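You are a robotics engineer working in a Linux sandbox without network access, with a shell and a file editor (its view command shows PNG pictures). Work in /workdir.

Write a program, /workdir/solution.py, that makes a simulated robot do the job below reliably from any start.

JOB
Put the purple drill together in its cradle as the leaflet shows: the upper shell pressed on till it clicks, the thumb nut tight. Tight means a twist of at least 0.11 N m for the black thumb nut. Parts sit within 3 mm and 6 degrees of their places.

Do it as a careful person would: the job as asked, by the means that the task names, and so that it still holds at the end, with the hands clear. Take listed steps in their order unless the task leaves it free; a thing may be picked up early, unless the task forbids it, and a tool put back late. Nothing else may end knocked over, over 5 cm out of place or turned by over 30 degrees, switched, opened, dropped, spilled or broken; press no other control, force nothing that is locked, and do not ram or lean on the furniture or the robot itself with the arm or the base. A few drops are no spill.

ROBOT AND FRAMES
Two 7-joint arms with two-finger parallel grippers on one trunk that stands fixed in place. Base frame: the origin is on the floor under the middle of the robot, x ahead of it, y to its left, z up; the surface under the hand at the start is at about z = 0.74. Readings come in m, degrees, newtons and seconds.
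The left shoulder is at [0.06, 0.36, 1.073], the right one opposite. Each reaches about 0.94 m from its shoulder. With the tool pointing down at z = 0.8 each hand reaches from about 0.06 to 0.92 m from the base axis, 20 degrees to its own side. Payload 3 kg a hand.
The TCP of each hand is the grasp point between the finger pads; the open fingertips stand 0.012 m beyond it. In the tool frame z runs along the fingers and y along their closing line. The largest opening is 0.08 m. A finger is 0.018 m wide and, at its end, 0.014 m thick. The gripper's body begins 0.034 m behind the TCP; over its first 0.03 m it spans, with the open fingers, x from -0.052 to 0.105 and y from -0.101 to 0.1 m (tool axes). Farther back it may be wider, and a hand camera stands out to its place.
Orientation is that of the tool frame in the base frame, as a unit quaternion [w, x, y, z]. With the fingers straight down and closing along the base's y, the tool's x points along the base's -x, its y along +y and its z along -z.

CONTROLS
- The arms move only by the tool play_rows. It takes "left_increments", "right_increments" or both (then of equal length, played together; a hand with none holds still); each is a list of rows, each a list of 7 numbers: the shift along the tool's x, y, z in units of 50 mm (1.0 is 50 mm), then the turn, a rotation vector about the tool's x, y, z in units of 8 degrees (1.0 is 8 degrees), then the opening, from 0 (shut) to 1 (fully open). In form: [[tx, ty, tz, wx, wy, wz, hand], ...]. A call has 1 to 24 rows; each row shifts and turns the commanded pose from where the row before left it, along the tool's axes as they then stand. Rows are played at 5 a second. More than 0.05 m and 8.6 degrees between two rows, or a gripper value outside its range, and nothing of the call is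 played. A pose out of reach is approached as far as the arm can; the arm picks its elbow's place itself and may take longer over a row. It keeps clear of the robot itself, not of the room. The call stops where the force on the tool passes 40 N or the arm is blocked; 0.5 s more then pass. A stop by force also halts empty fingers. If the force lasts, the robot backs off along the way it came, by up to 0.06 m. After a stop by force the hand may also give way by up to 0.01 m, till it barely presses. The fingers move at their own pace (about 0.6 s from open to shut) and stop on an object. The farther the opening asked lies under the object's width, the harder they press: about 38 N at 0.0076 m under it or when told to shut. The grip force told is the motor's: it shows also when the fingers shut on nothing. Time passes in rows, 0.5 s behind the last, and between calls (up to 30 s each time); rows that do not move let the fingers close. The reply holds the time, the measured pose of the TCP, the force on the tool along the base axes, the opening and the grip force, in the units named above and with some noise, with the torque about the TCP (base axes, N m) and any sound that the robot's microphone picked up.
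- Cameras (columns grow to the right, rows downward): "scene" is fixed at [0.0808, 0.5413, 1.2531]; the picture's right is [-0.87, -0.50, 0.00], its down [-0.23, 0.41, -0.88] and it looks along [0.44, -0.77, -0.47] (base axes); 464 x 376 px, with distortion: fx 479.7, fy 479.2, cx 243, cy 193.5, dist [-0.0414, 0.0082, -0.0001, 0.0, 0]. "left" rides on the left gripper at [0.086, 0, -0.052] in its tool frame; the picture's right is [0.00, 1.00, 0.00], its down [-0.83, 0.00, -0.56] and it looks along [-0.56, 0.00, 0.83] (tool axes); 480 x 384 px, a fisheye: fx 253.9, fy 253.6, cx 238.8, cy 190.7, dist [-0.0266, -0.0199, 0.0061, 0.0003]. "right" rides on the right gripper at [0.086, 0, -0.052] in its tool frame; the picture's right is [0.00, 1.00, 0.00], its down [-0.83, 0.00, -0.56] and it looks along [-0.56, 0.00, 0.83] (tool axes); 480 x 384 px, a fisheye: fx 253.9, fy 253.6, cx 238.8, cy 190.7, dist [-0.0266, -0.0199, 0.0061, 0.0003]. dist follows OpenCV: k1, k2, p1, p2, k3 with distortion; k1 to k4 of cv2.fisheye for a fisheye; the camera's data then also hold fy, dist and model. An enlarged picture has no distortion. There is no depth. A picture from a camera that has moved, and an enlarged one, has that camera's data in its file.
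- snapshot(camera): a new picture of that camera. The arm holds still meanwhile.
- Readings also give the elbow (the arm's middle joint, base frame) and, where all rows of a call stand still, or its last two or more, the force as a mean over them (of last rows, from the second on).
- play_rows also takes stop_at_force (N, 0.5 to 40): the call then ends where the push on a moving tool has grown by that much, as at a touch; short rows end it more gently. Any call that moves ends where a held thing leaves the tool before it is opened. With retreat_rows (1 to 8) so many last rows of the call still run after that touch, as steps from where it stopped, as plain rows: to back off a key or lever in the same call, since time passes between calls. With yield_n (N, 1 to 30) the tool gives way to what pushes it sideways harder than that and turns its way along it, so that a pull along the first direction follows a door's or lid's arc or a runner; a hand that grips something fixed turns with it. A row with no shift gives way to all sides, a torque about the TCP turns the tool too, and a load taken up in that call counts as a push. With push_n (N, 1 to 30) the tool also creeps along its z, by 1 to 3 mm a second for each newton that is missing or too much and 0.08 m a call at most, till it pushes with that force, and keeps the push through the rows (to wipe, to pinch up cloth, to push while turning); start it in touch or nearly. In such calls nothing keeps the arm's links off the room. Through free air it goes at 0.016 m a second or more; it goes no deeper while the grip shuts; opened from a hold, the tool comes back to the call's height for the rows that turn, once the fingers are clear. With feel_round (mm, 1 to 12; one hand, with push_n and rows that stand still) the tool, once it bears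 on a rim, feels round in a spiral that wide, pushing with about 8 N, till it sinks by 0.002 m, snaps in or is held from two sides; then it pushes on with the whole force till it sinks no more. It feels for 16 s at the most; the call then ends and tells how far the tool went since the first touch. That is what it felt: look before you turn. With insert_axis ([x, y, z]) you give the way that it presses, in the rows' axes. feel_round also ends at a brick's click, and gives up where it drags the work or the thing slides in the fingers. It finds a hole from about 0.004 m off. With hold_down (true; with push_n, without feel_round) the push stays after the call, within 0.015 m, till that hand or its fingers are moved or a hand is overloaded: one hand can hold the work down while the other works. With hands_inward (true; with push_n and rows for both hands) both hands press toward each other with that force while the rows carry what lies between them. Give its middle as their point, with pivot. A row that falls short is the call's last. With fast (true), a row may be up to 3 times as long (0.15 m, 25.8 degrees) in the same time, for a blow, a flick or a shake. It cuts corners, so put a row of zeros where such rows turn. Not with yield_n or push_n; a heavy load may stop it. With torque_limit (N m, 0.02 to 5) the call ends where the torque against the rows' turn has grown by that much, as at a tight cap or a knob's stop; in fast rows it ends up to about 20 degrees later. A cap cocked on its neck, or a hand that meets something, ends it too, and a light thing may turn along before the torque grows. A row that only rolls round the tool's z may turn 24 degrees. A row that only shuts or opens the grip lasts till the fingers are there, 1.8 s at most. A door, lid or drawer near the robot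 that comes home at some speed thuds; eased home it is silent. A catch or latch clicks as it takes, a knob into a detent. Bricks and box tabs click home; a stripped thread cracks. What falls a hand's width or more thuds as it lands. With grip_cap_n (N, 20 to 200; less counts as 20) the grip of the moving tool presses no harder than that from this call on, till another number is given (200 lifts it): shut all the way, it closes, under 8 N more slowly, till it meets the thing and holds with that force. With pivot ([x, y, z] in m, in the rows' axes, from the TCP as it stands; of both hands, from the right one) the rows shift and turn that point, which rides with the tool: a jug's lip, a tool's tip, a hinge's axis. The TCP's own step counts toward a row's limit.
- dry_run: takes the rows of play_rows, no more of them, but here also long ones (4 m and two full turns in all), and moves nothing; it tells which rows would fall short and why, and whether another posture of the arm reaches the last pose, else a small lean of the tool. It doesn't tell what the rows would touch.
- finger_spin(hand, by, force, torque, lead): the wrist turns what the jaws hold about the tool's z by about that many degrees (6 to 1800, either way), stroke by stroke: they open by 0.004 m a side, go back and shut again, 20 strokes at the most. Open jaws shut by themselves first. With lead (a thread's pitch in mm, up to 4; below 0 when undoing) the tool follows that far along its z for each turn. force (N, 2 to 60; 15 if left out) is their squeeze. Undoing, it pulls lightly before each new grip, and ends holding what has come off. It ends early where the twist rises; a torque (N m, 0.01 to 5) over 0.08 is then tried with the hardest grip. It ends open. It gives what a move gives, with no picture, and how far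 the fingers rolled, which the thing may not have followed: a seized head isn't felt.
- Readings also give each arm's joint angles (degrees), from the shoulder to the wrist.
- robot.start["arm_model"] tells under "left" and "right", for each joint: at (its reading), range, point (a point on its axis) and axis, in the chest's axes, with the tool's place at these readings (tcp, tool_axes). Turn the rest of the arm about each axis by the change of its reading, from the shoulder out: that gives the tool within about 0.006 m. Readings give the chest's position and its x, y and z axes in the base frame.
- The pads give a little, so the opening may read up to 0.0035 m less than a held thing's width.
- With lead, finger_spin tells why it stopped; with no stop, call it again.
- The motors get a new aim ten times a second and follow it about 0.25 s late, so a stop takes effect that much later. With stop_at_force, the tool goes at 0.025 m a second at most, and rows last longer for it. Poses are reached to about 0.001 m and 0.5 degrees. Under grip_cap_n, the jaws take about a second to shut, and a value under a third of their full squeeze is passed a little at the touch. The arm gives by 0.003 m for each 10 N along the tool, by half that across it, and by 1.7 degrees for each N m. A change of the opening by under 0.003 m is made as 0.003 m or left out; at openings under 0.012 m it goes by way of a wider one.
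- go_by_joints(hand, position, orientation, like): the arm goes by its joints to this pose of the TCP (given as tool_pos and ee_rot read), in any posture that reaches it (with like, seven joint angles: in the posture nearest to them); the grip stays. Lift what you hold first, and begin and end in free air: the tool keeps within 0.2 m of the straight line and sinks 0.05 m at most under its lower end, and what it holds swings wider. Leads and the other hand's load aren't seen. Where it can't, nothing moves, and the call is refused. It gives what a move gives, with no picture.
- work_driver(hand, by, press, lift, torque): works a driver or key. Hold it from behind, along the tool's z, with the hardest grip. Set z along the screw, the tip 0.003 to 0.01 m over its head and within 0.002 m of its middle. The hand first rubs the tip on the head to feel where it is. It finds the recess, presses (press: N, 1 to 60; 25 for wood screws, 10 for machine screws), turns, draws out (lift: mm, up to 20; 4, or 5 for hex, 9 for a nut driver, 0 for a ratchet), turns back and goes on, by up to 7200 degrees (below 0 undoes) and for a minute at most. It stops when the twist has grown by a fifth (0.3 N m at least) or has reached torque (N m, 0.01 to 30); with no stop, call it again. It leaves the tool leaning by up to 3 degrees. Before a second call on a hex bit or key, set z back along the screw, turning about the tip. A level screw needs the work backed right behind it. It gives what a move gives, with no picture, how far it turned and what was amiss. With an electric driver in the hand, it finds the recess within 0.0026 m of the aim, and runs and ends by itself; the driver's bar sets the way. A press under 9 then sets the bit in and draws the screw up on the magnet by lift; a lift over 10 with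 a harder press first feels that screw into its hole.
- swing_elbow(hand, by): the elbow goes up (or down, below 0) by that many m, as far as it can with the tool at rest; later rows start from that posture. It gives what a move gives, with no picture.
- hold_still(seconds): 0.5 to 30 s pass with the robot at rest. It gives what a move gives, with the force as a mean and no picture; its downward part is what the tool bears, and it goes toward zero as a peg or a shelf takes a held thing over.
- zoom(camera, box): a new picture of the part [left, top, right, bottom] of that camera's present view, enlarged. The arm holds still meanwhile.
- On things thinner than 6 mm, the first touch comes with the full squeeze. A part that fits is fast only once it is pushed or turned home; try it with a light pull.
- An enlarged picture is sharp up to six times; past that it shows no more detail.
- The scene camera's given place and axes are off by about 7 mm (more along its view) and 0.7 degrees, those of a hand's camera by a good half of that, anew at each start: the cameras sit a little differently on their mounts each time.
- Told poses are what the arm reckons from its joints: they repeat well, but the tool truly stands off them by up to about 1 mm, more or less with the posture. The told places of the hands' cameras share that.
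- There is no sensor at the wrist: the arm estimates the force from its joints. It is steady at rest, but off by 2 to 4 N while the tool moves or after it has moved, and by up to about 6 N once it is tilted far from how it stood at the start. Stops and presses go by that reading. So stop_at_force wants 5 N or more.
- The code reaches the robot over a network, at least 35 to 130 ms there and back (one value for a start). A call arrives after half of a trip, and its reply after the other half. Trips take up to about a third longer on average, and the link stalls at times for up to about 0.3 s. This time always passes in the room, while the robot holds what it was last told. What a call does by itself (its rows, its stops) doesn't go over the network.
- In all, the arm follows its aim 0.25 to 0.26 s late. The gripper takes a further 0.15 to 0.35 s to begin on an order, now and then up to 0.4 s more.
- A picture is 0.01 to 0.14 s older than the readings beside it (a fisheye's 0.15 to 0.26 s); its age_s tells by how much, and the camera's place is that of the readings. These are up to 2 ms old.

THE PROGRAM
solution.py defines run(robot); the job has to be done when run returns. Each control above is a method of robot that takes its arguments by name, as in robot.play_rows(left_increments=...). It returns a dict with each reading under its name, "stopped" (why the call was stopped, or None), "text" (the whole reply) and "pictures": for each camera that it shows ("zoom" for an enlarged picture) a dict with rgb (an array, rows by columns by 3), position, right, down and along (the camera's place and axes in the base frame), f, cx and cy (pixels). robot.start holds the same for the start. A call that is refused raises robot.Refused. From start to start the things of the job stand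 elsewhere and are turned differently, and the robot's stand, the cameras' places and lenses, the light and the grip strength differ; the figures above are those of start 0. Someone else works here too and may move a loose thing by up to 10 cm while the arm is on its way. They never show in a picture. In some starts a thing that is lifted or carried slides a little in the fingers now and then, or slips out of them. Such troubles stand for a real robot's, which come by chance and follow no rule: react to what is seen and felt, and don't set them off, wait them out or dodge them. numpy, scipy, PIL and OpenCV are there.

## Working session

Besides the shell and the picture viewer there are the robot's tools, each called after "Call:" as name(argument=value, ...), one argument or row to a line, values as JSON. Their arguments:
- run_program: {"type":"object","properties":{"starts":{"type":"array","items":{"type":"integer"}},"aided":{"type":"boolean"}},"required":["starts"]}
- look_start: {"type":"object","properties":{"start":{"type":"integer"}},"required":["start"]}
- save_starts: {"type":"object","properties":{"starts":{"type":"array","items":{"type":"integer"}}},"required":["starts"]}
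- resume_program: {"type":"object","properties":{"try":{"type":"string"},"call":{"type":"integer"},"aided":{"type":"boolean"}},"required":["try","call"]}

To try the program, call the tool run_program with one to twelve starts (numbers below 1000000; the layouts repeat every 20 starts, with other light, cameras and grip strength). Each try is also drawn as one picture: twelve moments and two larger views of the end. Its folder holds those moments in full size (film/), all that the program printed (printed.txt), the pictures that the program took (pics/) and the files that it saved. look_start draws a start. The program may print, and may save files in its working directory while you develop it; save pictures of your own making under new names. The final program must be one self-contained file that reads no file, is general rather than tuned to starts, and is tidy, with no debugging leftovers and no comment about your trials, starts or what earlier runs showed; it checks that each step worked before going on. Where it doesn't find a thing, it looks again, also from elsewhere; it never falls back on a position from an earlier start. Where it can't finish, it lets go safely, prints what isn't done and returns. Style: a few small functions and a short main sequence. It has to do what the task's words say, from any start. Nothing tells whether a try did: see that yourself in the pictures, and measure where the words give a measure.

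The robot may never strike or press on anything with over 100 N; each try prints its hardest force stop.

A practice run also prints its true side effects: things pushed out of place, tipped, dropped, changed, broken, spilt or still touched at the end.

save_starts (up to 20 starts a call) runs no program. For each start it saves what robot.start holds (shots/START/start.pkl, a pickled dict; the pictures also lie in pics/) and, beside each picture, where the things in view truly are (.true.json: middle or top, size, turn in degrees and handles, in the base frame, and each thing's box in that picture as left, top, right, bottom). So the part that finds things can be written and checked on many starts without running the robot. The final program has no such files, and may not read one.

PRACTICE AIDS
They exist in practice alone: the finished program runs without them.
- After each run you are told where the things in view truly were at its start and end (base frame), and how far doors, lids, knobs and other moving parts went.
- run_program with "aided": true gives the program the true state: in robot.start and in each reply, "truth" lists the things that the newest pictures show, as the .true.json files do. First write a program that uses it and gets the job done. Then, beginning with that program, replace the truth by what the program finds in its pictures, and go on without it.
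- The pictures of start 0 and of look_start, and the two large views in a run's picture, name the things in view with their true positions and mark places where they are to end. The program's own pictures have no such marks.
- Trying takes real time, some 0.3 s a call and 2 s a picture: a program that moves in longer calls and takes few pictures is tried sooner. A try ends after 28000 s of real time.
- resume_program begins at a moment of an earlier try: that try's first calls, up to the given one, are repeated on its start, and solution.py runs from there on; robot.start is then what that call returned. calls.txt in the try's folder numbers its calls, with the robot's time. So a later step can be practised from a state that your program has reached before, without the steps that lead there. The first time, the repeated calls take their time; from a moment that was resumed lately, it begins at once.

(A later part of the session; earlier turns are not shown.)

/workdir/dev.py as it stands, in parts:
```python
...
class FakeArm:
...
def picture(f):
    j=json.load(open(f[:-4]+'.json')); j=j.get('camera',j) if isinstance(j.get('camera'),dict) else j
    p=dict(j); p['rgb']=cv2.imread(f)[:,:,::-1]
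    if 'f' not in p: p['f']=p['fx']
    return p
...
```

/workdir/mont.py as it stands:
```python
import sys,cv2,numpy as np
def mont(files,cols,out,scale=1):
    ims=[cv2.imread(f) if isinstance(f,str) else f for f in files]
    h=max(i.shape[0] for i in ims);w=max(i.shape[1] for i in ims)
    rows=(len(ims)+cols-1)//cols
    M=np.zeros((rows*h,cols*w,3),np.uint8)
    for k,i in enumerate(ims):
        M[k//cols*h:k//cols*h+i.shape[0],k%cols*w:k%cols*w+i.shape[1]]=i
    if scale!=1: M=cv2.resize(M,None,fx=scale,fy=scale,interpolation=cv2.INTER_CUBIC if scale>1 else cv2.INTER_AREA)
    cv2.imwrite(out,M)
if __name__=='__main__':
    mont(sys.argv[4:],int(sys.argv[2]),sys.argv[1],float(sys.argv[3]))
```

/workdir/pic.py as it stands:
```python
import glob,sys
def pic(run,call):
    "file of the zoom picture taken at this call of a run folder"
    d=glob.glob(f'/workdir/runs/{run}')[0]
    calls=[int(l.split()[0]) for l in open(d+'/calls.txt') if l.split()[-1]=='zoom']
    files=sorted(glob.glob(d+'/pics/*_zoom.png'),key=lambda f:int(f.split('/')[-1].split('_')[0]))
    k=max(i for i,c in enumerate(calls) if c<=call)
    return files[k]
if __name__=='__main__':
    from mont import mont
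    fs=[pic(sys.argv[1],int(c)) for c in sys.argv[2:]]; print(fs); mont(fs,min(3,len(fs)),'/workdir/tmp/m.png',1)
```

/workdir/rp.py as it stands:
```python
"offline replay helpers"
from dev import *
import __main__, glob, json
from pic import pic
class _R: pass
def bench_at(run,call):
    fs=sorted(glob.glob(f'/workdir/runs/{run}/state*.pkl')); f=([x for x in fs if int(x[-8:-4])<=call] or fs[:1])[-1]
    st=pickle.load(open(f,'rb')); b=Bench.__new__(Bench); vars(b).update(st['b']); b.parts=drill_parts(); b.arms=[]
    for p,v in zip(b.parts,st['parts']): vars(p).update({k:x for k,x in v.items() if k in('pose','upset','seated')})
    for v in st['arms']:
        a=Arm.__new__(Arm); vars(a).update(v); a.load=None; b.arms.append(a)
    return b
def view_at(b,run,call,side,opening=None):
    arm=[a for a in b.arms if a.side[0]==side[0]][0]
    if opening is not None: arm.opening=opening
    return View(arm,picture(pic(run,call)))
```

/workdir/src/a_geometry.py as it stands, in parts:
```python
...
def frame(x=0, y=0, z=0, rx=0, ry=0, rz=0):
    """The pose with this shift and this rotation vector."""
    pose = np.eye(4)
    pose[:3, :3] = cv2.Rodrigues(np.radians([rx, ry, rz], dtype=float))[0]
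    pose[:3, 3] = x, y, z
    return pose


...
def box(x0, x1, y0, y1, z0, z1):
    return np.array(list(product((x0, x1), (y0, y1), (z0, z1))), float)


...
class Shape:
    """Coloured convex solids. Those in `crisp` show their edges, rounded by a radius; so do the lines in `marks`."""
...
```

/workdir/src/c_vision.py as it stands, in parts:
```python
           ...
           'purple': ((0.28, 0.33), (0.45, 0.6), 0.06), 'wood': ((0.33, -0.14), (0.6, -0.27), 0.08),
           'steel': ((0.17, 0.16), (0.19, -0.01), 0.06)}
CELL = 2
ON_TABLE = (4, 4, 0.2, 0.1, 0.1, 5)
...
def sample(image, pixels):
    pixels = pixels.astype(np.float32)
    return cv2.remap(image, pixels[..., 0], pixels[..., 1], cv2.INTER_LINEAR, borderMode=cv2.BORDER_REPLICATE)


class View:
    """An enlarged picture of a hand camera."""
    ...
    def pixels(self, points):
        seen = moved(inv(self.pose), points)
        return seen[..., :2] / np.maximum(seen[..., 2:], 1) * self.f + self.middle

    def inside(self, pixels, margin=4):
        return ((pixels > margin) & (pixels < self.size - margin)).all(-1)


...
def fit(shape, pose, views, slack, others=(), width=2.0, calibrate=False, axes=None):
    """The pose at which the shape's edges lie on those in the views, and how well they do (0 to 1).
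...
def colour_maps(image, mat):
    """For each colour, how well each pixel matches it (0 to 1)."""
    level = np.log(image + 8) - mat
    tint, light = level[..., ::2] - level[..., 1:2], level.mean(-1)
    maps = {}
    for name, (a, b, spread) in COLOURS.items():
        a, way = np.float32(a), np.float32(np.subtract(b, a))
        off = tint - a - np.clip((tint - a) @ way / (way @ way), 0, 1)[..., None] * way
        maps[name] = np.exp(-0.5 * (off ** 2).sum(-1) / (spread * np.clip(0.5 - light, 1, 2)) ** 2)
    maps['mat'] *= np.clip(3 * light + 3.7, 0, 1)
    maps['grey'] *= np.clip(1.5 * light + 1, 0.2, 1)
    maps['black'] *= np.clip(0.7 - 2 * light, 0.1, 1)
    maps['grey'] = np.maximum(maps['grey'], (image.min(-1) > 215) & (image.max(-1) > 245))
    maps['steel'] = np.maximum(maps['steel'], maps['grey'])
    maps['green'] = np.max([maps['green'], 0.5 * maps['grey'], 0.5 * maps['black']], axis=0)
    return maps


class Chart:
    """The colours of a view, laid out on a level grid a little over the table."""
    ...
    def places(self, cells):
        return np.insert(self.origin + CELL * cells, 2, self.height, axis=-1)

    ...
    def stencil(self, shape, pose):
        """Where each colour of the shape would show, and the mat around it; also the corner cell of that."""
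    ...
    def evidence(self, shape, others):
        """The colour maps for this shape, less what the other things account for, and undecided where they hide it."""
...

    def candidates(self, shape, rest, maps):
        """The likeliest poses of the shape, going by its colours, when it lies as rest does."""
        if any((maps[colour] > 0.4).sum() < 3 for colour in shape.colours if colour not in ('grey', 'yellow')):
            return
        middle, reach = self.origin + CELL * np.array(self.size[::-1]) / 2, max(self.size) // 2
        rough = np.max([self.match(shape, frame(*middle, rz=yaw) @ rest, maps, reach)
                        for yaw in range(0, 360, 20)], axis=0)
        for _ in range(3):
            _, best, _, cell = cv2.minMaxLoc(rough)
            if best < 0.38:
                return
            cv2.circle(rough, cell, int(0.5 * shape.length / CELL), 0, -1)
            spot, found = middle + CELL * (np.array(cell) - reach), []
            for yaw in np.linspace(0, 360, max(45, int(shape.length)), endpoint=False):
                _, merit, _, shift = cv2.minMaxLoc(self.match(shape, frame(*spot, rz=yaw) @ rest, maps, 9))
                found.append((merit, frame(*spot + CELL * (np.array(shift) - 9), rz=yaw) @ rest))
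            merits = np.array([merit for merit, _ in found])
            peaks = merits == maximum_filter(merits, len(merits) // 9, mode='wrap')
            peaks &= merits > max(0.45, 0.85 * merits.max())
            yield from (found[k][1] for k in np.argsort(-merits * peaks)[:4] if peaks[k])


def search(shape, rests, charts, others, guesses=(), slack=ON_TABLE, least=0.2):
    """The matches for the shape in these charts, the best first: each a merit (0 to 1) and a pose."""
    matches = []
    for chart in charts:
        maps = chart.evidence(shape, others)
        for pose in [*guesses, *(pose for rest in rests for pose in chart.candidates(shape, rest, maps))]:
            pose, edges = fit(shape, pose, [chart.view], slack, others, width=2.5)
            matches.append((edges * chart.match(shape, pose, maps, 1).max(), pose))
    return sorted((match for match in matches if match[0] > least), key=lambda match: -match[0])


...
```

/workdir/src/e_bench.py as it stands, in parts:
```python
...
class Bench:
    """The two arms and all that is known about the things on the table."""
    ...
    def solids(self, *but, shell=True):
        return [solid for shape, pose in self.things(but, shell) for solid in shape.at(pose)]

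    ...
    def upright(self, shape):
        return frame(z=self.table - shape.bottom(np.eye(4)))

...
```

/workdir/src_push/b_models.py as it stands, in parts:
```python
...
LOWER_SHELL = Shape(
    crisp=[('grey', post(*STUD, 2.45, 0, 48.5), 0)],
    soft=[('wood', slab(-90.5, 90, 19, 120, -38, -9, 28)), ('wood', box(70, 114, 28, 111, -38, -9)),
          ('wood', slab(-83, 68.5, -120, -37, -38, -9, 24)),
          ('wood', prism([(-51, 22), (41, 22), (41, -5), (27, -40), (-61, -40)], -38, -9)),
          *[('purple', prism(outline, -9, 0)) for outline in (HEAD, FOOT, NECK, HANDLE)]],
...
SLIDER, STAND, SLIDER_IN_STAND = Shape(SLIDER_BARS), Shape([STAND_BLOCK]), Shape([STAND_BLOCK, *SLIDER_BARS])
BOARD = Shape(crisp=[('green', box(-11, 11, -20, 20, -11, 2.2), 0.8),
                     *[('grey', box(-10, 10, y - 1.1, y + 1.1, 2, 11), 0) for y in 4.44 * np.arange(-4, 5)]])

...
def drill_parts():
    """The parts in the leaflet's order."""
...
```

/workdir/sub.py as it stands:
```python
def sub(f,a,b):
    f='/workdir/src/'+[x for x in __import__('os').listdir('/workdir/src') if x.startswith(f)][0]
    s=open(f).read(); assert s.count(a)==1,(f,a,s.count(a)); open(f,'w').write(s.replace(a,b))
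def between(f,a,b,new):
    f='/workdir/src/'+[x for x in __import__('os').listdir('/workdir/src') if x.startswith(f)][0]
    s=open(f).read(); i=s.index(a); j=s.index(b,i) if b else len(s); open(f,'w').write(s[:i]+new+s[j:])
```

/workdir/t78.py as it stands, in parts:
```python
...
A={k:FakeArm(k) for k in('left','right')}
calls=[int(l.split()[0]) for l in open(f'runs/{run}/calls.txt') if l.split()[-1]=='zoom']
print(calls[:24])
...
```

View /workdir/tmp/m.png

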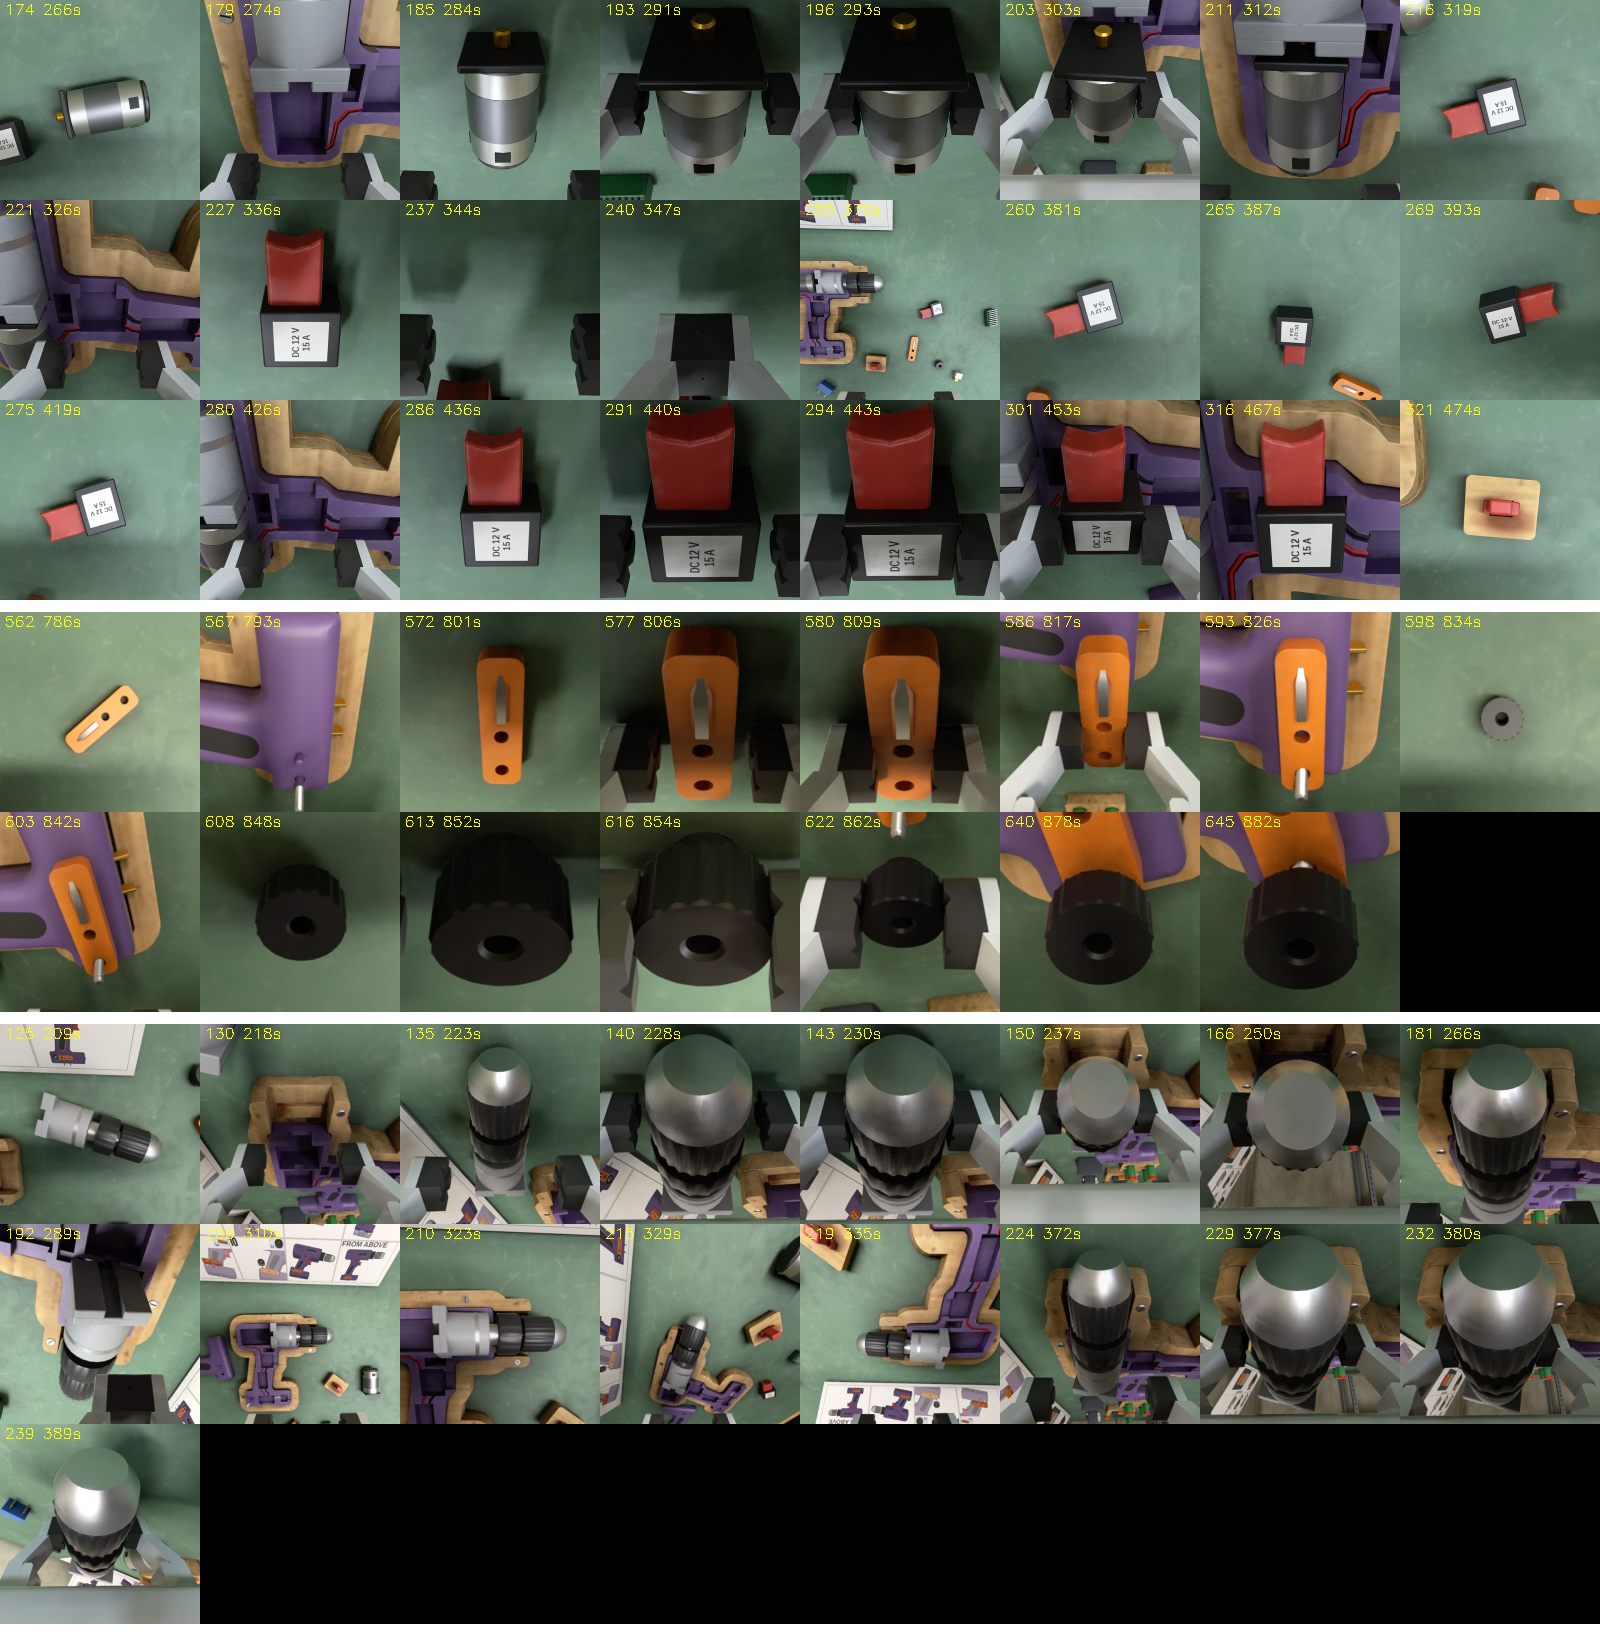

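```bash
cd /workdir && cat > t79.py <<'E'
from dev import *
from pic import pic
import sys,inspect,textwrap
src=open('src/c_vision.py').read()
i=src.index('    def candidates('); j=src.index('\n\ndef search(')
old=Chart.candidates
code=textwrap.dedent(src[i:j]).replace('for _ in range(3)','for _ in range(6)').replace('max(0.45,','max(0.4,')
exec(code); new=candidates
for d in sorted(glob.glob('runs/0[34][357]_start*'))[::-1][int(sys.argv[1]):36:2]:
    run=d[5:]
    A={k:FakeArm(k) for k in('left','right')}
    calls=[int(l.split()[0]) for l in open(f'runs/{run}/calls.txt') if l.split()[-1]=='zoom'][:8]
    views=[View(A['left' if k<2 else 'right'],picture(pic(run,c))) for k,c in enumerate(calls)]
    charts=[Chart(v,740) for v in views]
    Chart.candidates=old
    b=Bench.__new__(Bench); b.table=740.; b.stand=None
    b.shell=search(LOWER_SHELL,[b.upright(LOWER_SHELL)],charts,[],slack=(6,6,8,.3,.3,5))[0][1]
    res={}
    for name,fn in ('old',old),('new',new):
        Chart.candidates=fn; b.parts=drill_parts(); b.stand=None; t=time.time(); out={}
        for part in sorted(b.parts,key=lambda p:-p.shape.length):
            sh=SLIDER_IN_STAND if part.shape is SLIDER else part.shape
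            m=search(sh,[b.upright(sh)],charts,b.solids(part),least=0.1)
            if m and m[0][0]>0.2:
                part.pose=m[0][1]
                if sh is SLIDER_IN_STAND: b.stand=m[0][1]
            rival=next((x[0] for x in m if norm((x[1]-m[0][1])[:2,3])>30),0)
            out[part.name]=(m[0][0],rival,m[0][1][:2,3]) if m else (0,0,np.zeros(2))
        res[name]=out,time.time()-t
    o,n=res['old'][0],res['new'][0]
    print(run,'%.0f/%.0fs'%(res['old'][1],res['new'][1]),' '.join(f'{k.split()[-1][:4]} {n[k][0]:.2f}/{n[k][1]:.2f}' for k in n),
      *[f'| {k} was {o[k][0]:.2f} at {o[k][2].round()} now {n[k][2].round()}' for k in n if norm(o[k][2]-n[k][2])>12 or abs(o[k][0]-n[k][0])>0.05],flush=True)
E
(OMP_NUM_THREADS=1 timeout 560 python t79.py 0 > tmp/o0.txt 2>&1 &  OMP_NUM_THREADS=1 timeout 560 python t79.py 1 > tmp/o1.txt 2>&1; wait); cat tmp/o0.txt tmp/o1.txt | sort
```

```text
043_start246 32/92s shel 0.46/0.00 gear 0.37/0.13 moto 0.42/0.23 hold 0.66/0.33 slid 0.40/0.26 swit 0.53/0.23 boar 0.48/0.17 bloc 0.44/0.15 ligh 0.61/0.21 nut 0.55/0.24
043_start247 33/91s shel 0.40/0.00 gear 0.42/0.18 moto 0.51/0.21 hold 0.64/0.38 slid 0.47/0.28 swit 0.58/0.00 boar 0.54/0.20 bloc 0.65/0.19 ligh 0.61/0.27 nut 0.56/0.26
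043_start248 55/62s shel 0.38/0.11 gear 0.41/0.19 moto 0.39/0.19 hold 0.52/0.25 slid 0.42/0.19 swit 0.55/0.00 boar 0.58/0.25 bloc 0.42/0.18 ligh 0.54/0.27 nut 0.50/0.22
043_start249 54/61s shel 0.55/0.15 gear 0.46/0.14 moto 0.52/0.19 hold 0.64/0.38 slid 0.53/0.23 swit 0.60/0.17 boar 0.52/0.31 bloc 0.61/0.24 ligh 0.65/0.32 nut 0.60/0.27
043_start250 61/95s shel 0.55/0.00 gear 0.39/0.14 moto 0.37/0.20 hold 0.67/0.40 slid 0.50/0.25 swit 0.50/0.17 boar 0.23/0.20 bloc 0.45/0.15 ligh 0.59/0.21 nut 0.59/0.28 | speed board was 0.20 at [ 706. -460.] now [501.  44.]
043_start251 61/107s shel 0.58/0.16 gear 0.53/0.16 moto 0.53/0.21 hold 0.64/0.27 slid 0.51/0.24 swit 0.61/0.00 boar 0.65/0.19 bloc 0.48/0.19 ligh 0.66/0.28 nut 0.59/0.26
```

```bash
cd /workdir && uptime; cat > t80.py <<'E'
from dev import *
from pic import pic
import sys
RIB=Shape(crisp=[('green', box(-11, 11, -20, 20, -11, 2.2), 0.8),
                     *[('ribbed', box(-10, 10, y - 1.1, y + 1.1, 2, 11), 0) for y in 4.44 * np.arange(-4, 5)]])
def charts_of(run,cs):
    A={k:FakeArm(k) for k in('left','right')}
    charts=[Chart(View(A['left' if k<2 else 'right'],picture(pic(run,c))),740) for k,c in enumerate(cs)]
    for ch in charts: ch.colours['ribbed']=cv2.morphologyEx(np.float32(ch.colours['grey']),cv2.MORPH_CLOSE,np.ones((3,3)))
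    return charts
def report(run,cs):
    charts=charts_of(run,cs); s=''
    for sh in BOARD,RIB:
        m=search(sh,[frame(z=751)],charts,[],least=0.1)
        rival=next((x[0] for x in m if norm((x[1]-m[0][1])[:2,3])>30),0)
        n=sum(any(norm((p-m[0][1])[:2,3])<15 for p in ch.candidates(sh,frame(z=751),ch.evidence(sh,[]))) for ch in charts if ch.view.inside(ch.view.pixels(m[0][1][:3,3])))
        s+=f' | {m[0][0]:.2f}/{rival:.2f} at {m[0][1][:2,3].round()} in {n}'
    print(run,s,flush=True)
jobs=[('043_start250',[526,530,538,542,546,550,554,558]),('043_start250',[627,631,639,643,647,651,655,659])]
for d in sorted(glob.glob('runs/0[34][3457]_start*'))[::-1][:60]:
    jobs.append((d[5:],[int(l.split()[0]) for l in open(d+'/calls.txt') if l.split()[-1]=='zoom'][:8]))
for j in jobs[int(sys.argv[1])::2]: report(*j)
E
(OMP_NUM_THREADS=1 timeout 420 python t80.py 0 > tmp/o0.txt 2>&1 &  OMP_NUM_THREADS=1 timeout 420 python t80.py 1 > tmp/o1.txt 2>&1; wait); cat tmp/o0.txt tmp/o1.txt | sort
```

```text
 17:37:37 up 19:48,  0 users,  load average: 1.40, 1.89, 1.51
033_start101  | 0.63/0.23 at [ 650. -342.] in 3 | 0.68/0.23 at [ 650. -342.] in 3
033_start104  | 0.54/0.26 at [563.  79.] in 2 | 0.59/0.27 at [563.  79.] in 2
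033_start105  | 0.63/0.29 at [487. -94.] in 2 | 0.70/0.29 at [487. -94.] in 2
033_start108  | 0.62/0.22 at [ 626. -295.] in 3 | 0.64/0.22 at [ 626. -295.] in 3
033_start111  | 0.62/0.30 at [836. -74.] in 2 | 0.63/0.30 at [836. -74.] in 2
033_start112  | 0.65/0.25 at [ 581. -170.] in 3 | 0.66/0.25 at [ 581. -170.] in 3
033_start113  | 0.65/0.24 at [ 492. -374.] in 2 | 0.66/0.25 at [ 492. -374.] in 2
033_start114  | 0.52/0.22 at [ 530. -232.] in 1 | 0.53/0.22 at [ 530. -232.] in 1
033_start116  | 0.63/0.25 at [830. -56.] in 2 | 0.66/0.26 at [830. -56.] in 2
033_start117  | 0.47/0.23 at [ 805. -165.] in 1 | 0.53/0.23 at [ 805. -165.] in 1
033_start118  | 0.51/0.18 at [820.  68.] in 1 | 0.53/0.19 at [820.  68.] in 1
033_start119  | 0.61/0.23 at [ 750. -340.] in 2 | 0.65/0.23 at [ 750. -340.] in 2
034_start120  | 0.45/0.18 at [ 423. -600.] in 1 | 0.46/0.18 at [ 423. -600.] in 1
034_start122  | 0.64/0.22 at [ 624. -404.] in 4 | 0.65/0.22 at [ 624. -404.] in 4
034_start123  | 0.63/0.21 at [ 482. -320.] in 2 | 0.65/0.21 at [ 482. -320.] in 2
034_start126  | 0.53/0.22 at [533. -15.] in 2 | 0.57/0.23 at [533. -15.] in 2
034_start127  | 0.55/0.23 at [663. 220.] in 2 | 0.61/0.23 at [663. 220.] in 2
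034_start129  | 0.60/0.27 at [370. -57.] in 2 | 0.63/0.27 at [370. -57.] in 2
034_start130  | 0.48/0.20 at [697.  51.] in 2 | 0.49/0.21 at [697.  51.] in 2
034_start132  | 0.67/0.25 at [ 589. -174.] in 2 | 0.70/0.25 at [ 589. -174.] in 2
034_start135  | 0.50/0.20 at [508.  75.] in 1 | 0.51/0.20 at [508.  75.] in 1
034_start136  | 0.63/0.25 at [838. -49.] in 2 | 0.67/0.25 at [838. -49.] in 2
034_start138  | 0.50/0.18 at [820.  66.] in 1 | 0.53/0.18 at [820.  66.] in 1
034_start139  | 0.58/0.19 at [ 741. -344.] in 1 | 0.61/0.27 at [ 741. -344.] in 2
035_start141  | 0.64/0.17 at [ 647. -339.] in 3 | 0.65/0.17 at [ 647. -339.] in 3
035_start143  | 0.56/0.19 at [ 483. -321.] in 2 | 0.56/0.19 at [ 483. -321.] in 2
035_start144  | 0.59/0.25 at [573.  78.] in 3 | 0.66/0.25 at [573.  78.] in 3
035_start145  | 0.62/0.28 at [491. -98.] in 2 | 0.70/0.28 at [491. -98.] in 2
035_start148  | 0.65/0.21 at [ 619. -291.] in 4 | 0.68/0.22 at [ 619. -291.] in 4
035_start149  | 0.53/0.23 at [371. -57.] in 2 | 0.57/0.23 at [371. -57.] in 2
035_start151  | 0.66/0.29 at [828. -78.] in 2 | 0.68/0.29 at [828. -78.] in 2
035_start152  | 0.68/0.29 at [ 591. -175.] in 3 | 0.71/0.29 at [ 591. -175.] in 3
035_start153  | 0.58/0.24 at [ 482. -370.] in 2 | 0.58/0.24 at [ 482. -370.] in 2
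035_start154  | 0.45/0.23 at [ 534. -234.] in 1 | 0.46/0.24 at [ 534. -234.] in 1
035_start157  | 0.24/0.20 at [ 654. -440.] in 2 | 0.53/0.24 at [ 797. -167.] in 1
035_start159  | 0.56/0.19 at [ 744. -337.] in 1 | 0.60/0.20 at [ 744. -337.] in 1
037_start160  | 0.54/0.18 at [ 424. -608.] in 1 | 0.56/0.18 at [ 424. -608.] in 1
037_start161  | 0.60/0.22 at [ 649. -343.] in 3 | 0.67/0.22 at [ 649. -343.] in 3
037_start162  | 0.63/0.26 at [ 616. -413.] in 3 | 0.64/0.26 at [ 616. -413.] in 3
037_start163  | 0.52/0.18 at [ 470. -323.] in 2 | 0.52/0.18 at [ 470. -323.] in 2
037_start166  | 0.52/0.21 at [531. -14.] in 2 | 0.56/0.21 at [531. -14.] in 2
037_start167  | 0.57/0.19 at [655. 222.] in 2 | 0.59/0.19 at [655. 222.] in 3
037_start170  | 0.51/0.23 at [697.  49.] in 2 | 0.52/0.24 at [697.  49.] in 2
037_start172  | 0.70/0.29 at [ 588. -175.] in 3 | 0.72/0.29 at [ 588. -175.] in 3
037_start175  | 0.61/0.20 at [512.  78.] in 1 | 0.62/0.20 at [512.  78.] in 1
037_start178  | 0.54/0.18 at [822.  66.] in 1 | 0.55/0.18 at [822.  66.] in 1
037_start179  | 0.54/0.20 at [ 745. -340.] in 2 | 0.55/0.21 at [ 745. -340.] in 2
037_start192  | 0.63/0.20 at [ 582. -181.] in 3 | 0.69/0.20 at [ 582. -181.] in 3
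043_start240  | 0.45/0.14 at [ 422. -606.] in 1 | 0.45/0.14 at [ 422. -606.] in 1
043_start241  | 0.58/0.19 at [ 644. -344.] in 2 | 0.61/0.19 at [ 644. -340.] in 3
043_start242  | 0.62/0.22 at [ 621. -408.] in 4 | 0.67/0.22 at [ 621. -408.] in 4
043_start243  | 0.60/0.21 at [ 478. -324.] in 2 | 0.69/0.21 at [ 478. -324.] in 2
043_start244  | 0.59/0.22 at [571.  80.] in 3 | 0.59/0.22 at [569.  80.] in 3
043_start245  | 0.52/0.27 at [486. -98.] in 2 | 0.55/0.28 at [486. -98.] in 2
043_start246  | 0.44/0.19 at [526. -11.] in 2 | 0.46/0.19 at [526. -11.] in 2
043_start247  | 0.54/0.21 at [659. 218.] in 1 | 0.58/0.21 at [659. 218.] in 1
043_start248  | 0.58/0.21 at [ 616. -293.] in 3 | 0.59/0.21 at [ 616. -293.] in 3
043_start249  | 0.52/0.24 at [377. -52.] in 1 | 0.53/0.24 at [377. -52.] in 1
043_start250  | 0.18/0.18 at [ 932. -388.] in 1 | 0.18/0.18 at [ 932. -388.] in 1
043_start250  | 0.23/0.16 at [ 478. -441.] in 2 | 0.25/0.16 at [ 479. -440.] in 2
043_start250  | 0.57/0.21 at [704.  48.] in 3 | 0.61/0.22 at [704.  48.] in 3
043_start251  | 0.65/0.29 at [832. -78.] in 2 | 0.69/0.30 at [832. -78.] in 2
```

```bash
cd /workdir && cat > t81.py <<'E'
from dev import *
from pic import pic
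def go(run,cs,tp):
    A={k:FakeArm(k) for k in('left','right')}
    for k,c in enumerate(cs):
        v=View(A['left' if k<2 else 'right'],picture(pic(run,c)))
        if not v.inside(v.pixels(tp[:3,3]),25): continue
        ch=Chart(v,740); p,e=fit(BOARD,tp,[v],ON_TABLE,[],width=2.5)
        masks,corner=ch.stencil(BOARD,p); h,w=masks['mat'].shape; sl=np.s_[corner[1]:corner[1]+h,corner[0]:corner[0]+w]
        img=sample(v.image,v.pixels(ch.places(np.dstack(np.indices(ch.size)[::-1]))))[sl]
        lev=np.log(img+8)-v.mat; tint=lev[...,::2]-lev[...,1:2]
        print(run,c,'e %.2f'%e,'matcol',np.exp(v.mat).round(),*[f'| {n} n={m.sum()} map {ch.colours[n][sl][m].mean():.2f} tint {np.median(tint[m],0).round(2)} light {np.median(lev.mean(-1)[m]):.2f}' for n,m in masks.items()])
Z=lambda run:[int(l.split()[0]) for l in open(f'runs/{run}/calls.txt') if l.split()[-1]=='zoom'][:8]
go('043_start250',Z('043_start250'),frame(700,47,751,rz=-177))
go('043_start250',[526,530,538,542,546,550,554,558],frame(700,47,751,rz=-177))
go('037_start170',Z('037_start170'),frame(700,47,751,rz=-177))
go('034_start130',Z('034_start130'),frame(700,47,751,rz=-177))
go('043_start246',Z('043_start246'),frame(528,-13,751,rz=48))
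go('043_start245',Z('043_start245'),frame(486,-96,751,rz=91))
go('043_start251',Z('043_start251'),frame(833,-76,751,rz=-18))
go('043_start240',Z('043_start240'),frame(425,-602,751,rz=86))
E
OMP_NUM_THREADS=1 python t81.py
```

```text
043_start250 39 e 0.79 matcol [101. 121.  93.] | green n=34 map 0.52 tint [-0.08 -0.2 ] light -0.91 | grey n=240 map 0.43 tint [0.17 0.21] light 0.26 | mat n=161 map 0.49 tint [0.02 0.04] light 0.07
043_start250 550 e 0.83 matcol [150. 173. 138.] | green n=61 map 0.81 tint [-0.22 -0.3 ] light -1.24 | grey n=260 map 0.26 tint [0.14 0.1 ] light -0.52 | mat n=180 map 0.14 tint [-0.09 -0.1 ] light -0.87
043_start250 554 e 0.79 matcol [110. 127. 101.] | green n=33 map 0.34 tint [-0.02 -0.12] light -1.12 | grey n=237 map 0.34 tint [0.13 0.2 ] light 0.11 | mat n=160 map 0.59 tint [0.01 0.01] light -0.03
037_start170 39 e 0.76 matcol [ 98. 117.  96.] | green n=53 map 0.53 tint [-0.09 -0.17] light -0.87 | grey n=235 map 0.56 tint [0.16 0.2 ] light 0.26 | mat n=160 map 0.65 tint [0.03 0.04] light 0.09
034_start130 39 e 0.70 matcol [104. 126.  97.] | green n=37 map 0.41 tint [0.   0.02] light -0.37 | grey n=240 map 0.52 tint [0.18 0.2 ] light 0.36 | mat n=160 map 0.49 tint [0.03 0.05] light 0.09
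043_start246 43 e 0.82 matcol [112. 130. 103.] | green n=35 map 0.26 tint [0.04 0.06] light -0.21 | grey n=236 map 0.44 tint [0.14 0.19] light 0.29 | mat n=204 map 0.46 tint [0.05 0.02] light -0.30
043_start245 23 e 0.72 matcol [131. 156. 133.] | green n=59 map 0.56 tint [-0.12 -0.06] light -0.27 | grey n=258 map 0.65 tint [0.12 0.11] light -0.07 | mat n=166 map 0.78 tint [ 0. -0.] light -0.20
043_start245 43 e 0.71 matcol [113. 132. 114.] | green n=58 map 0.72 tint [-0.27 -0.23] light -1.30 | grey n=265 map 0.70 tint [0.12 0.12] light 0.34 | mat n=165 map 0.73 tint [0.04 0.04] light 0.11
043_start251 35 e 0.81 matcol [137. 159. 130.] | green n=51 map 0.58 tint [-0.08 -0.06] light -0.57 | grey n=256 map 0.70 tint [0.17 0.14] light -0.03 | mat n=200 map 0.79 tint [-0.01 -0.02] light -0.32
043_start251 39 e 0.75 matcol [113. 131. 105.] | green n=61 map 0.67 tint [-0.13 -0.14] light -0.63 | grey n=262 map 0.66 tint [0.16 0.16] light 0.13 | mat n=192 map 0.78 tint [0.02 0.03] light 0.02
043_start240 27 e 0.58 matcol [148. 171. 139.] | green n=55 map 0.06 tint [0.03 0.02] light -0.32 | grey n=247 map 0.48 tint [0.12 0.15] light 0.11 | mat n=165 map 0.59 tint [0.04 0.04] light 0.03
```

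```bash
cd /workdir && sed -e "s/^    for ch in charts: ch.colours\['ribbed'\].*/    for ch in charts: ch.colours['ribbed']=np.maximum(ch.colours['alu'],0*ch.colours['grey'])/" -e "s/^import sys/import sys\nCOLOURS['alu']=((0.12,0.11),(0.17,0.22),0.06)/" t80.py > t82.py
python - <<'E'
s=open('/workdir/t82.py').read()
s=s.replace("for sh in BOARD,RIB:","for sh in RIB,:").replace("0*ch.colours['grey']","ch.colours['grey']")
open('/workdir/t82.py','w').write(s)
E
(OMP_NUM_THREADS=1 timeout 420 python t82.py 0 > tmp/o0.txt 2>&1 &  OMP_NUM_THREADS=1 timeout 420 python t82.py 1 > tmp/o1.txt 2>&1; wait); cat tmp/o0.txt tmp/o1.txt | sort | cut -c1-70 | paste - -
```

```text
033_start101  | 0.69/0.26 at [ 650. -342.] in 4	033_start104  | 0.63/0.28 at [565.  78.] in 2
033_start105  | 0.68/0.30 at [487. -94.] in 2	033_start108  | 0.65/0.20 at [ 626. -295.] in 4
033_start111  | 0.62/0.31 at [836. -74.] in 2	033_start112  | 0.69/0.27 at [ 581. -170.] in 4
033_start113  | 0.66/0.27 at [ 492. -374.] in 2	033_start114  | 0.57/0.23 at [ 530. -232.] in 1
033_start116  | 0.66/0.27 at [830. -56.] in 2	033_start117  | 0.59/0.27 at [ 805. -165.] in 1
033_start118  | 0.55/0.18 at [820.  68.] in 1	033_start119  | 0.64/0.26 at [ 750. -340.] in 2
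034_start120  | 0.50/0.25 at [ 423. -600.] in 1	034_start122  | 0.65/0.24 at [ 624. -404.] in 3
034_start123  | 0.68/0.29 at [ 482. -320.] in 2	034_start126  | 0.60/0.22 at [533. -10.] in 2
034_start127  | 0.60/0.26 at [663. 220.] in 2	034_start129  | 0.65/0.30 at [370. -54.] in 2
034_start130  | 0.59/0.23 at [697.  51.] in 2	034_start132  | 0.72/0.28 at [ 589. -174.] in 2
034_start135  | 0.57/0.21 at [508.  75.] in 1	034_start136  | 0.67/0.27 at [838. -49.] in 2
034_start138  | 0.56/0.19 at [820.  66.] in 1	034_start139  | 0.61/0.19 at [ 741. -344.] in 3
035_start141  | 0.66/0.21 at [ 647. -339.] in 4	035_start143  | 0.59/0.26 at [ 483. -321.] in 2
035_start144  | 0.66/0.28 at [573.  78.] in 3	035_start145  | 0.68/0.28 at [491. -98.] in 2
035_start148  | 0.68/0.23 at [ 619. -291.] in 4	035_start149  | 0.58/0.32 at [371. -57.] in 2
035_start151  | 0.67/0.29 at [828. -78.] in 2	035_start152  | 0.71/0.28 at [ 591. -175.] in 3
035_start153  | 0.59/0.26 at [ 482. -370.] in 2	035_start154  | 0.54/0.25 at [ 534. -234.] in 1
035_start157  | 0.53/0.26 at [ 797. -167.] in 1	035_start159  | 0.60/0.19 at [ 744. -337.] in 2
037_start160  | 0.61/0.30 at [ 424. -608.] in 1	037_start161  | 0.67/0.24 at [ 649. -343.] in 4
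037_start162  | 0.67/0.28 at [ 616. -413.] in 4	037_start163  | 0.58/0.27 at [ 470. -323.] in 2
037_start166  | 0.58/0.21 at [531. -14.] in 2	037_start167  | 0.59/0.25 at [655. 222.] in 1
037_start170  | 0.62/0.27 at [697.  49.] in 2	037_start172  | 0.67/0.30 at [ 587. -173.] in 4
037_start175  | 0.66/0.23 at [512.  78.] in 1	037_start178  | 0.55/0.27 at [822.  66.] in 1
037_start179  | 0.55/0.25 at [ 745. -340.] in 2	037_start192  | 0.69/0.24 at [ 582. -181.] in 3
043_start240  | 0.52/0.23 at [ 422. -606.] in 1	043_start241  | 0.65/0.25 at [ 644. -340.] in 3
043_start242  | 0.68/0.25 at [ 621. -408.] in 4	043_start243  | 0.65/0.29 at [ 478. -324.] in 2
043_start244  | 0.63/0.25 at [571.  80.] in 3	043_start245  | 0.61/0.28 at [488. -97.] in 2
043_start246  | 0.52/0.21 at [527. -11.] in 2	043_start247  | 0.61/0.25 at [659. 218.] in 2
043_start248  | 0.64/0.24 at [ 616. -293.] in 4	043_start249  | 0.63/0.33 at [377. -52.] in 1
043_start250  | 0.55/0.19 at [703.  43.] in 1	043_start250  | 0.58/0.27 at [701.  46.] in 1
043_start250  | 0.59/0.21 at [704.  48.] in 4	043_start251  | 0.68/0.30 at [832. -78.] in 2
```

```bash
cd /workdir && python - <<'E'
from sub import *
sub('b_',"*[('grey', box(-10, 10, y - 1.1, y + 1.1, 2, 11), 0) for y in 4.44 * np.arange(-4, 5)]])","*[('alloy', box(-10, 10, y - 1.1, y + 1.1, 2, 11), 0) for y in 4.44 * np.arange(-4, 5)]])")
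sub('c_',"""'steel': ((0.17, 0.16), (0.19, -0.01), 0.06)}""","""'steel': ((0.17, 0.16), (0.19, -0.01), 0.06), 'alloy': ((0.12, 0.11), (0.17, 0.22), 0.06)}""")
sub('c_',"""    maps['steel'] = np.maximum(maps['steel'], maps['grey'])
""","""    maps['steel'], maps['alloy'] = (np.maximum(maps[metal], maps['grey']) for metal in ('steel', 'alloy'))
""")
sub('c_',"if colour not in ('grey', 'yellow')):","if colour not in ('grey', 'alloy', 'yellow')):")
E
awk 'length>120' src/[a-f]_*.py; rm -rf src_bak13; cp -r src src_bak13; cat src/z_dev.py; ls runs | grep "^04[012]"; cat > t83.py <<'E'
from rp import *
import sys
for key in 'ab':
    run,base,c0={'a':('040_start166','037_start166',429),'b':('041_start170','037_start170',495)}[key]
    calls=[int(l.split()[0]) for l in open(f'runs/{run}/calls.txt') if l.split()[-1]=='zoom']
    print(run,len(calls),calls[:5],calls[-40:], len(glob.glob(f'runs/{run}/pics/*zoom.png')))
    print(''.join(open(f'runs/{run}/printed.txt').readlines()[:40]))
E
python t83.py | cut -c1-220
```

```text
# ======== development wrapper (not part of the final program)
import time as _t, pickle as _pk, functools as _ft, traceback as _tb
_L=open('log.txt','w'); _S=dict(n=0,truth={},depth=0,bench=None,t0=_t.time(),k=0)
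np.set_printoptions(precision=1,suppress=True,linewidth=200)
def _log(*a): print('  '*_S['depth']+' '.join(str(x) for x in a),file=_L,flush=True)
_KEY={'gearbox':('drill gearbox',(0,0,0)),'motor':('drill motor',(0,0,0)),'trigger switch':('trigger switch',(14,0,0)),'direction slider':('direction slider',(0,0,0)),'speed board':('speed control board',(0,0,0)),'work light':('work light',(5,0,0)),'contact block':('contact block',(0,-7.5,0)),'upper shell':('upper drill shell',(0,0,14.5)),'bit holder':('bit holder',(0,0,0)),'thumb nut':('black thumb nut',(0,0,0))}
def _p(pose): return None if pose is None else unframe(pose)
def _tr(part,pose):
    k,o=_KEY[part.name]; t=_S['truth'].get(k)
    if t is None or pose is None: return ''
    return f"err {moved(pose,np.array(o,float))-1000*np.array(t['centre'])} yaw {(np.degrees(np.arctan2(pose[1,0],pose[0,0]))-t['yaw']+180)%360-180:.1f} tilt {t['tilt']}"
class _Rb:
    def __init__(s,r): s.r=r; s.start=r.start; s.Refused=r.Refused
    def __getattr__(s,name):
        f=getattr(s.r,name)
        def g(**k):
            _S['n']+=1; rep=f(**k)
            if rep.get('truth'):
                tr=rep['truth']; tr=tr['things'] if isinstance(tr,dict) else tr
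                _S['truth'].update({t['name']:t for t in tr})
            o={a:b for a,b in k.items() if 'increments' not in a and a not in('seconds','camera','box','insert_axis') and name!='swing_elbow'}
            extra=[l for l in rep['text'].split('\n') if any(w in l.lower() for w in('heard',))]
            if rep['stopped'] or (o and name!='dry_run') or extra:
                sd='left' if 'left_increments' in k or k.get('hand')=='left' else 'right'
                _log(f"#{_S['n']}",name,o,'STOP:',rep['stopped'] and rep['stopped'].split('): ')[-1][:70],'F',rep.get(sd+'_wrist_force'),'pos',rep.get(sd+'_tool_pos'),'op',rep.get(sd+'_opening'),extra)
                if 'feel_round' in k or name=='finger_spin': _log('    TEXT',' | '.join(l for l in rep['text'].split('\n') if not l.startswith(('left_','right_','chest','clock')))[:600])
            return rep
        return g
def _wrap(name,after=None,owner=None):
    f=getattr(owner,name) if owner else globals()[name]
    def g(*a,**k):
        if not after: _log(f"#{_S['n']} [{_t.time()-_S['t0']:.0f}s]",name,*[x.name for x in a if isinstance(x,Part)]); _S['depth']+=1
        try: r=f(*a,**k)
        except Mishap as e:
            if not after: _log('!!',type(e).__name__,e)
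            raise
        finally:
            if not after: _S['depth']-=1
        if after: after(r,*a,**k)
        return r
    setattr(owner,name,g) if owner else globals().__setitem__(name,g)
def _overlay(view,shape,poses):
    im=np.clip(view.image,0,255).astype(np.uint8)[:,:,::-1].copy()
    for p,c in zip(poses,[(255,255,0),(0,0,255)]):
        P,_=shape.edges_from(moved(inv(p),view.pose[:3,3]))
        for u in np.round(view.pixels(moved(p,P))).astype(int):
            if (u>=0).all() and u[0]<im.shape[1] and u[1]<im.shape[0]: im[u[1],u[0]]=c
    return im
def _fit(r,shape,pose,views,slack,*a,**k):
    _S.setdefault('fits',[]).append(r); _S['view']=views[-1]
    if slack is ON_TABLE or slack is ANY_HEIGHT or _S.get('quiet'): return
    nm=[n for n,v in globals().items() if v is shape][0]; _S['k']+=1
    _log(f"#{_S['n']} fit{_S['k']}",nm,'moved',unframe(inv(pose)@r[0]),f'merit {r[1]:.2f}')
    cv2.imwrite(f"fit{_S['k']:03d}.jpg",_overlay(views[-1],shape,[r[0]]),[1,92])
def _search(r,shape,*a,**k):
    nm=[n for n,v in globals().items() if v is shape][0]
    _log(f"#{_S['n']} search",nm,[(round(float(m),2),_p(p)[[0,1,5]]) for m,p in r[:3]])
def _desc(p):
    z=p.grip[:3,:3].T@[0,0,-1]
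    return f'{p.arm.side} cost {p.cost:.0f} pitch {np.degrees(np.arcsin(z[0])):.0f} roll {np.degrees(np.arcsin(z[1])):.0f} w {p.width:.0f} open {p.opening or 0:.0f} lift {p.lift} {p.action} goal {_p(p.goal)}'
def _quiet(name,owner):
    f=getattr(owner,name)
    def g(*a,**k):
        _S['quiet']=True
        try: return f(*a,**k)
        finally: _S['quiet']=False
    setattr(owner,name,g)
_wrap('fit',_fit); _wrap('search',_search); _quiet('calibrate',Bench)
_wrap('spot',lambda r,b,part,*a,**k:_log('spot',part.name,_p(r),_tr(part,r)),Bench)
_wrap('calibrate',lambda r,b,arm:_log('cal',arm.side,np.round(unframe(arm.camera_error),2).tolist(),np.round(unframe(arm.shell),2).tolist()),Bench)
_wrap('choose',lambda r,*a,**k:_log('plan',_desc(r)))
_wrap('settle',lambda r,arm,goal,*a,**k:_log(f"#{_S['n']} settle",unframe(inv(goal)@arm.pose)),Arm)
_wrap('take',lambda r,b,part,plan:_log('held vs plan',unframe(plan.grip@plan.arm.held),'opening',plan.arm.opening,_tr(part,part.pose)))
def _insp(b,arm,part):
    _S['quiet']=True; _S['fits']=[]
    try: _in(b,arm,part)
    finally:
        _S['quiet']=False
        F=_S['fits']; _S['k']+=1; v=_S['view']; seat=arm.shell@frame(*part.seat)
        _log(f"#{_S['n']} inspect{_S['k']}",part.name,unframe(inv(seat)@part.pose),round(float(max(f[1] for f in F)),2),'' if sits(part,arm.shell,part.proud) else 'NOTSIT',_tr(part,part.pose))
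        cv2.imwrite(f"fit{_S['k']:03d}.jpg",_overlay(v,part.shape,[part.pose]),[1,92])
_in=inspect; inspect=_insp
_wrap('raise_elbow',lambda r,arm:r or _log('FLIPPED',arm.reply[arm.side+'_joint angles']),Arm)
_wrap('lower',lambda r,b,part,plan:_log('lowered',unframe(inv(plan.goal)@plan.arm.pose@plan.arm.held),'lift',plan.lift))
for _n in 'place take put_in set_down drag let_go recover press press_shut tighten withdraw'.split(): _wrap(_n)
_wrap('locate',None,Bench); _wrap('unwind',None,Arm)
_mh=measure_hold
def measure_hold(b,arm):
    was=arm.held; _S['quiet']=True; _S['fits']=[]
    try: r=_mh(b,arm)
    finally: _S['quiet']=False
    F=_S['fits']; _S['k']+=1; v=_S['view']; best=max(F,key=lambda f:f[1]+0.02*(f is F[0]))
    _log(f"#{_S['n']} hold{_S['k']}",('same' if arm.held is was else 'SLID') if r else 'SLID UNKNOWN',unframe(inv(v.tool)@best[0]@inv(was)),arm.load.name,'shift',round(float(seen_shift(arm.load.shape,v.tool@was,best[0],v,b.solids(arm.load))),2),[round(float(f[1]),2) for f in F],'op',round(arm.opening,1),'ratio',round(float(best[1]/arm.plainness),2))
    cv2.imwrite(f"fit{_S['k']:03d}.jpg",_overlay(v,arm.load.shape,[v.tool@arm.held]),[1,92]); return r
_sg=sight
def sight(b,arm,part):
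    was=part.pose; _S['quiet']=True; _S['fits']=[]
    try: return _sg(b,arm,part)
    finally:
        _S['quiet']=False; F=_S['fits']; _S['k']+=1; best=max(F,key=lambda f:f[1]+0.02*(f is F[0]))
        _log(f"#{_S['n']} sight{_S['k']}",unframe(inv(was)@best[0]),[round(float(f[1]),2) for f in F],_tr(part,best[0]))
        cv2.imwrite(f"fit{_S['k']:03d}.jpg",_overlay(_S['view'],part.shape,[best[0]]),[1,92])
_rg=recognise
def recognise(shape,rests,charts,others,guesses=()):
    _S['quiet']=True; _S['fits']=[]
    try: r=_rg(shape,rests,charts,others,guesses)
    finally: _S['quiet']=False
    R=r; r=R[0] if R else None
    _S['k']+=1; m=[f[1] for f in _S['fits'] if f[0] is r]
    _log(f"#{_S['n']} recognise{_S['k']}",_p(r),np.round(m,2).tolist())
    ims=[cv2.resize(_overlay(c.view,shape,[] if r is None else [r]),(400,400)) for c in charts]
    cv2.imwrite(f"fit{_S['k']:03d}.jpg",np.hstack(ims),[1,92]); return R
_wrap('identify',lambda r,b,part,*a:_log('FOUND' if r else 'not here',part.name,_p(part.pose),'tilt',part.pose is not None and round(tilt_of(part.pose)),'upset',part.upset,_tr(part,part.pose)),Bench)
_wrap('find',None,Bench)
def _save(r,b,*a):
    st=dict(n=_S['n'],b={k:v for k,v in vars(b).items() if k not in('robot','arms','parts')},parts=[{k:v for k,v in vars(p).items() if k not in ('shape','grips','seat','entry','drop','turns','name','tried_grips')} for p in b.parts],
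            arms=[{k:v for k,v in vars(a).items() if k not in('robot','reply','load')} for a in b.arms])
    _pk.dump(st,open(f"state{_S['n']:04d}.pkl",'wb')); _log('CHECKPOINT',_S['n'])
_wrap('place',_save); _wrap('explore',_save,Bench)
def _restore(robot,path):
    st=_pk.load(open(path,'rb')); b=Bench.__new__(Bench); vars(b).update(st['b']); b.robot=robot; b.parts=drill_parts(); b.arms=[]
    for p,v in zip(b.parts,st['parts']): vars(p).update(v)
    for v in st['arms']:
        a=Arm.__new__(Arm); vars(a).update(v); a.robot=robot; a.load=None; b.arms.append(a)
    _S['n']=st['n']; return b
_run=run
def run(robot):
    try: (globals().get('_resume') or _run)(_Rb(robot))
    except Exception: _log(_tb.format_exc()); print(_tb.format_exc()[-600:])
    _log('END',_S['n'],f"{_t.time()-_S['t0']:.0f}s")
040_start166
041_start170
042_start175
040_start166 338 [11, 15, 23, 27, 31] [1623, 1627, 1633, 1638, 1642, 1654, 1658, 1663, 1667, 1673, 1678, 1682, 1690, 1694, 1702, 1706, 1710, 1714, 1718, 1722, 1727, 1732, 1736, 1742, 1747, 1751, 1759, 1763, 1771, 1775, 1
Mishap: test drop
Mishap: test drop
Mishap: the upper shell was not found
Mishap: the upper shell was not found
Mishap: the upper shell was not found
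Mishap: the upper shell was not found
Mishap: the upper shell was not found
Mishap: the upper shell was not found
Not done <function _wrap.<locals>.g at 0x7f9cdf17d580>

041_start170 353 [11, 15, 23, 27, 31] [1685, 1689, 1701, 1705, 1710, 1714, 1720, 1725, 1729, 1737, 1741, 1749, 1753, 1757, 1761, 1765, 1769, 1774, 1779, 1783, 1789, 1794, 1798, 1804, 1809, 1813, 1819, 1824, 1828, 1836, 1
Mishap: test drop
Mishap: the upper shell was not found
Mishap: the upper shell was not found
Mishap: the upper shell was not found
Mishap: the upper shell was not found
Mishap: the upper shell was not found
Mishap: the upper shell was not found
Mishap: the upper shell was not found
Not done <function _wrap.<locals>.g at 0x7f6c32d31580>
```

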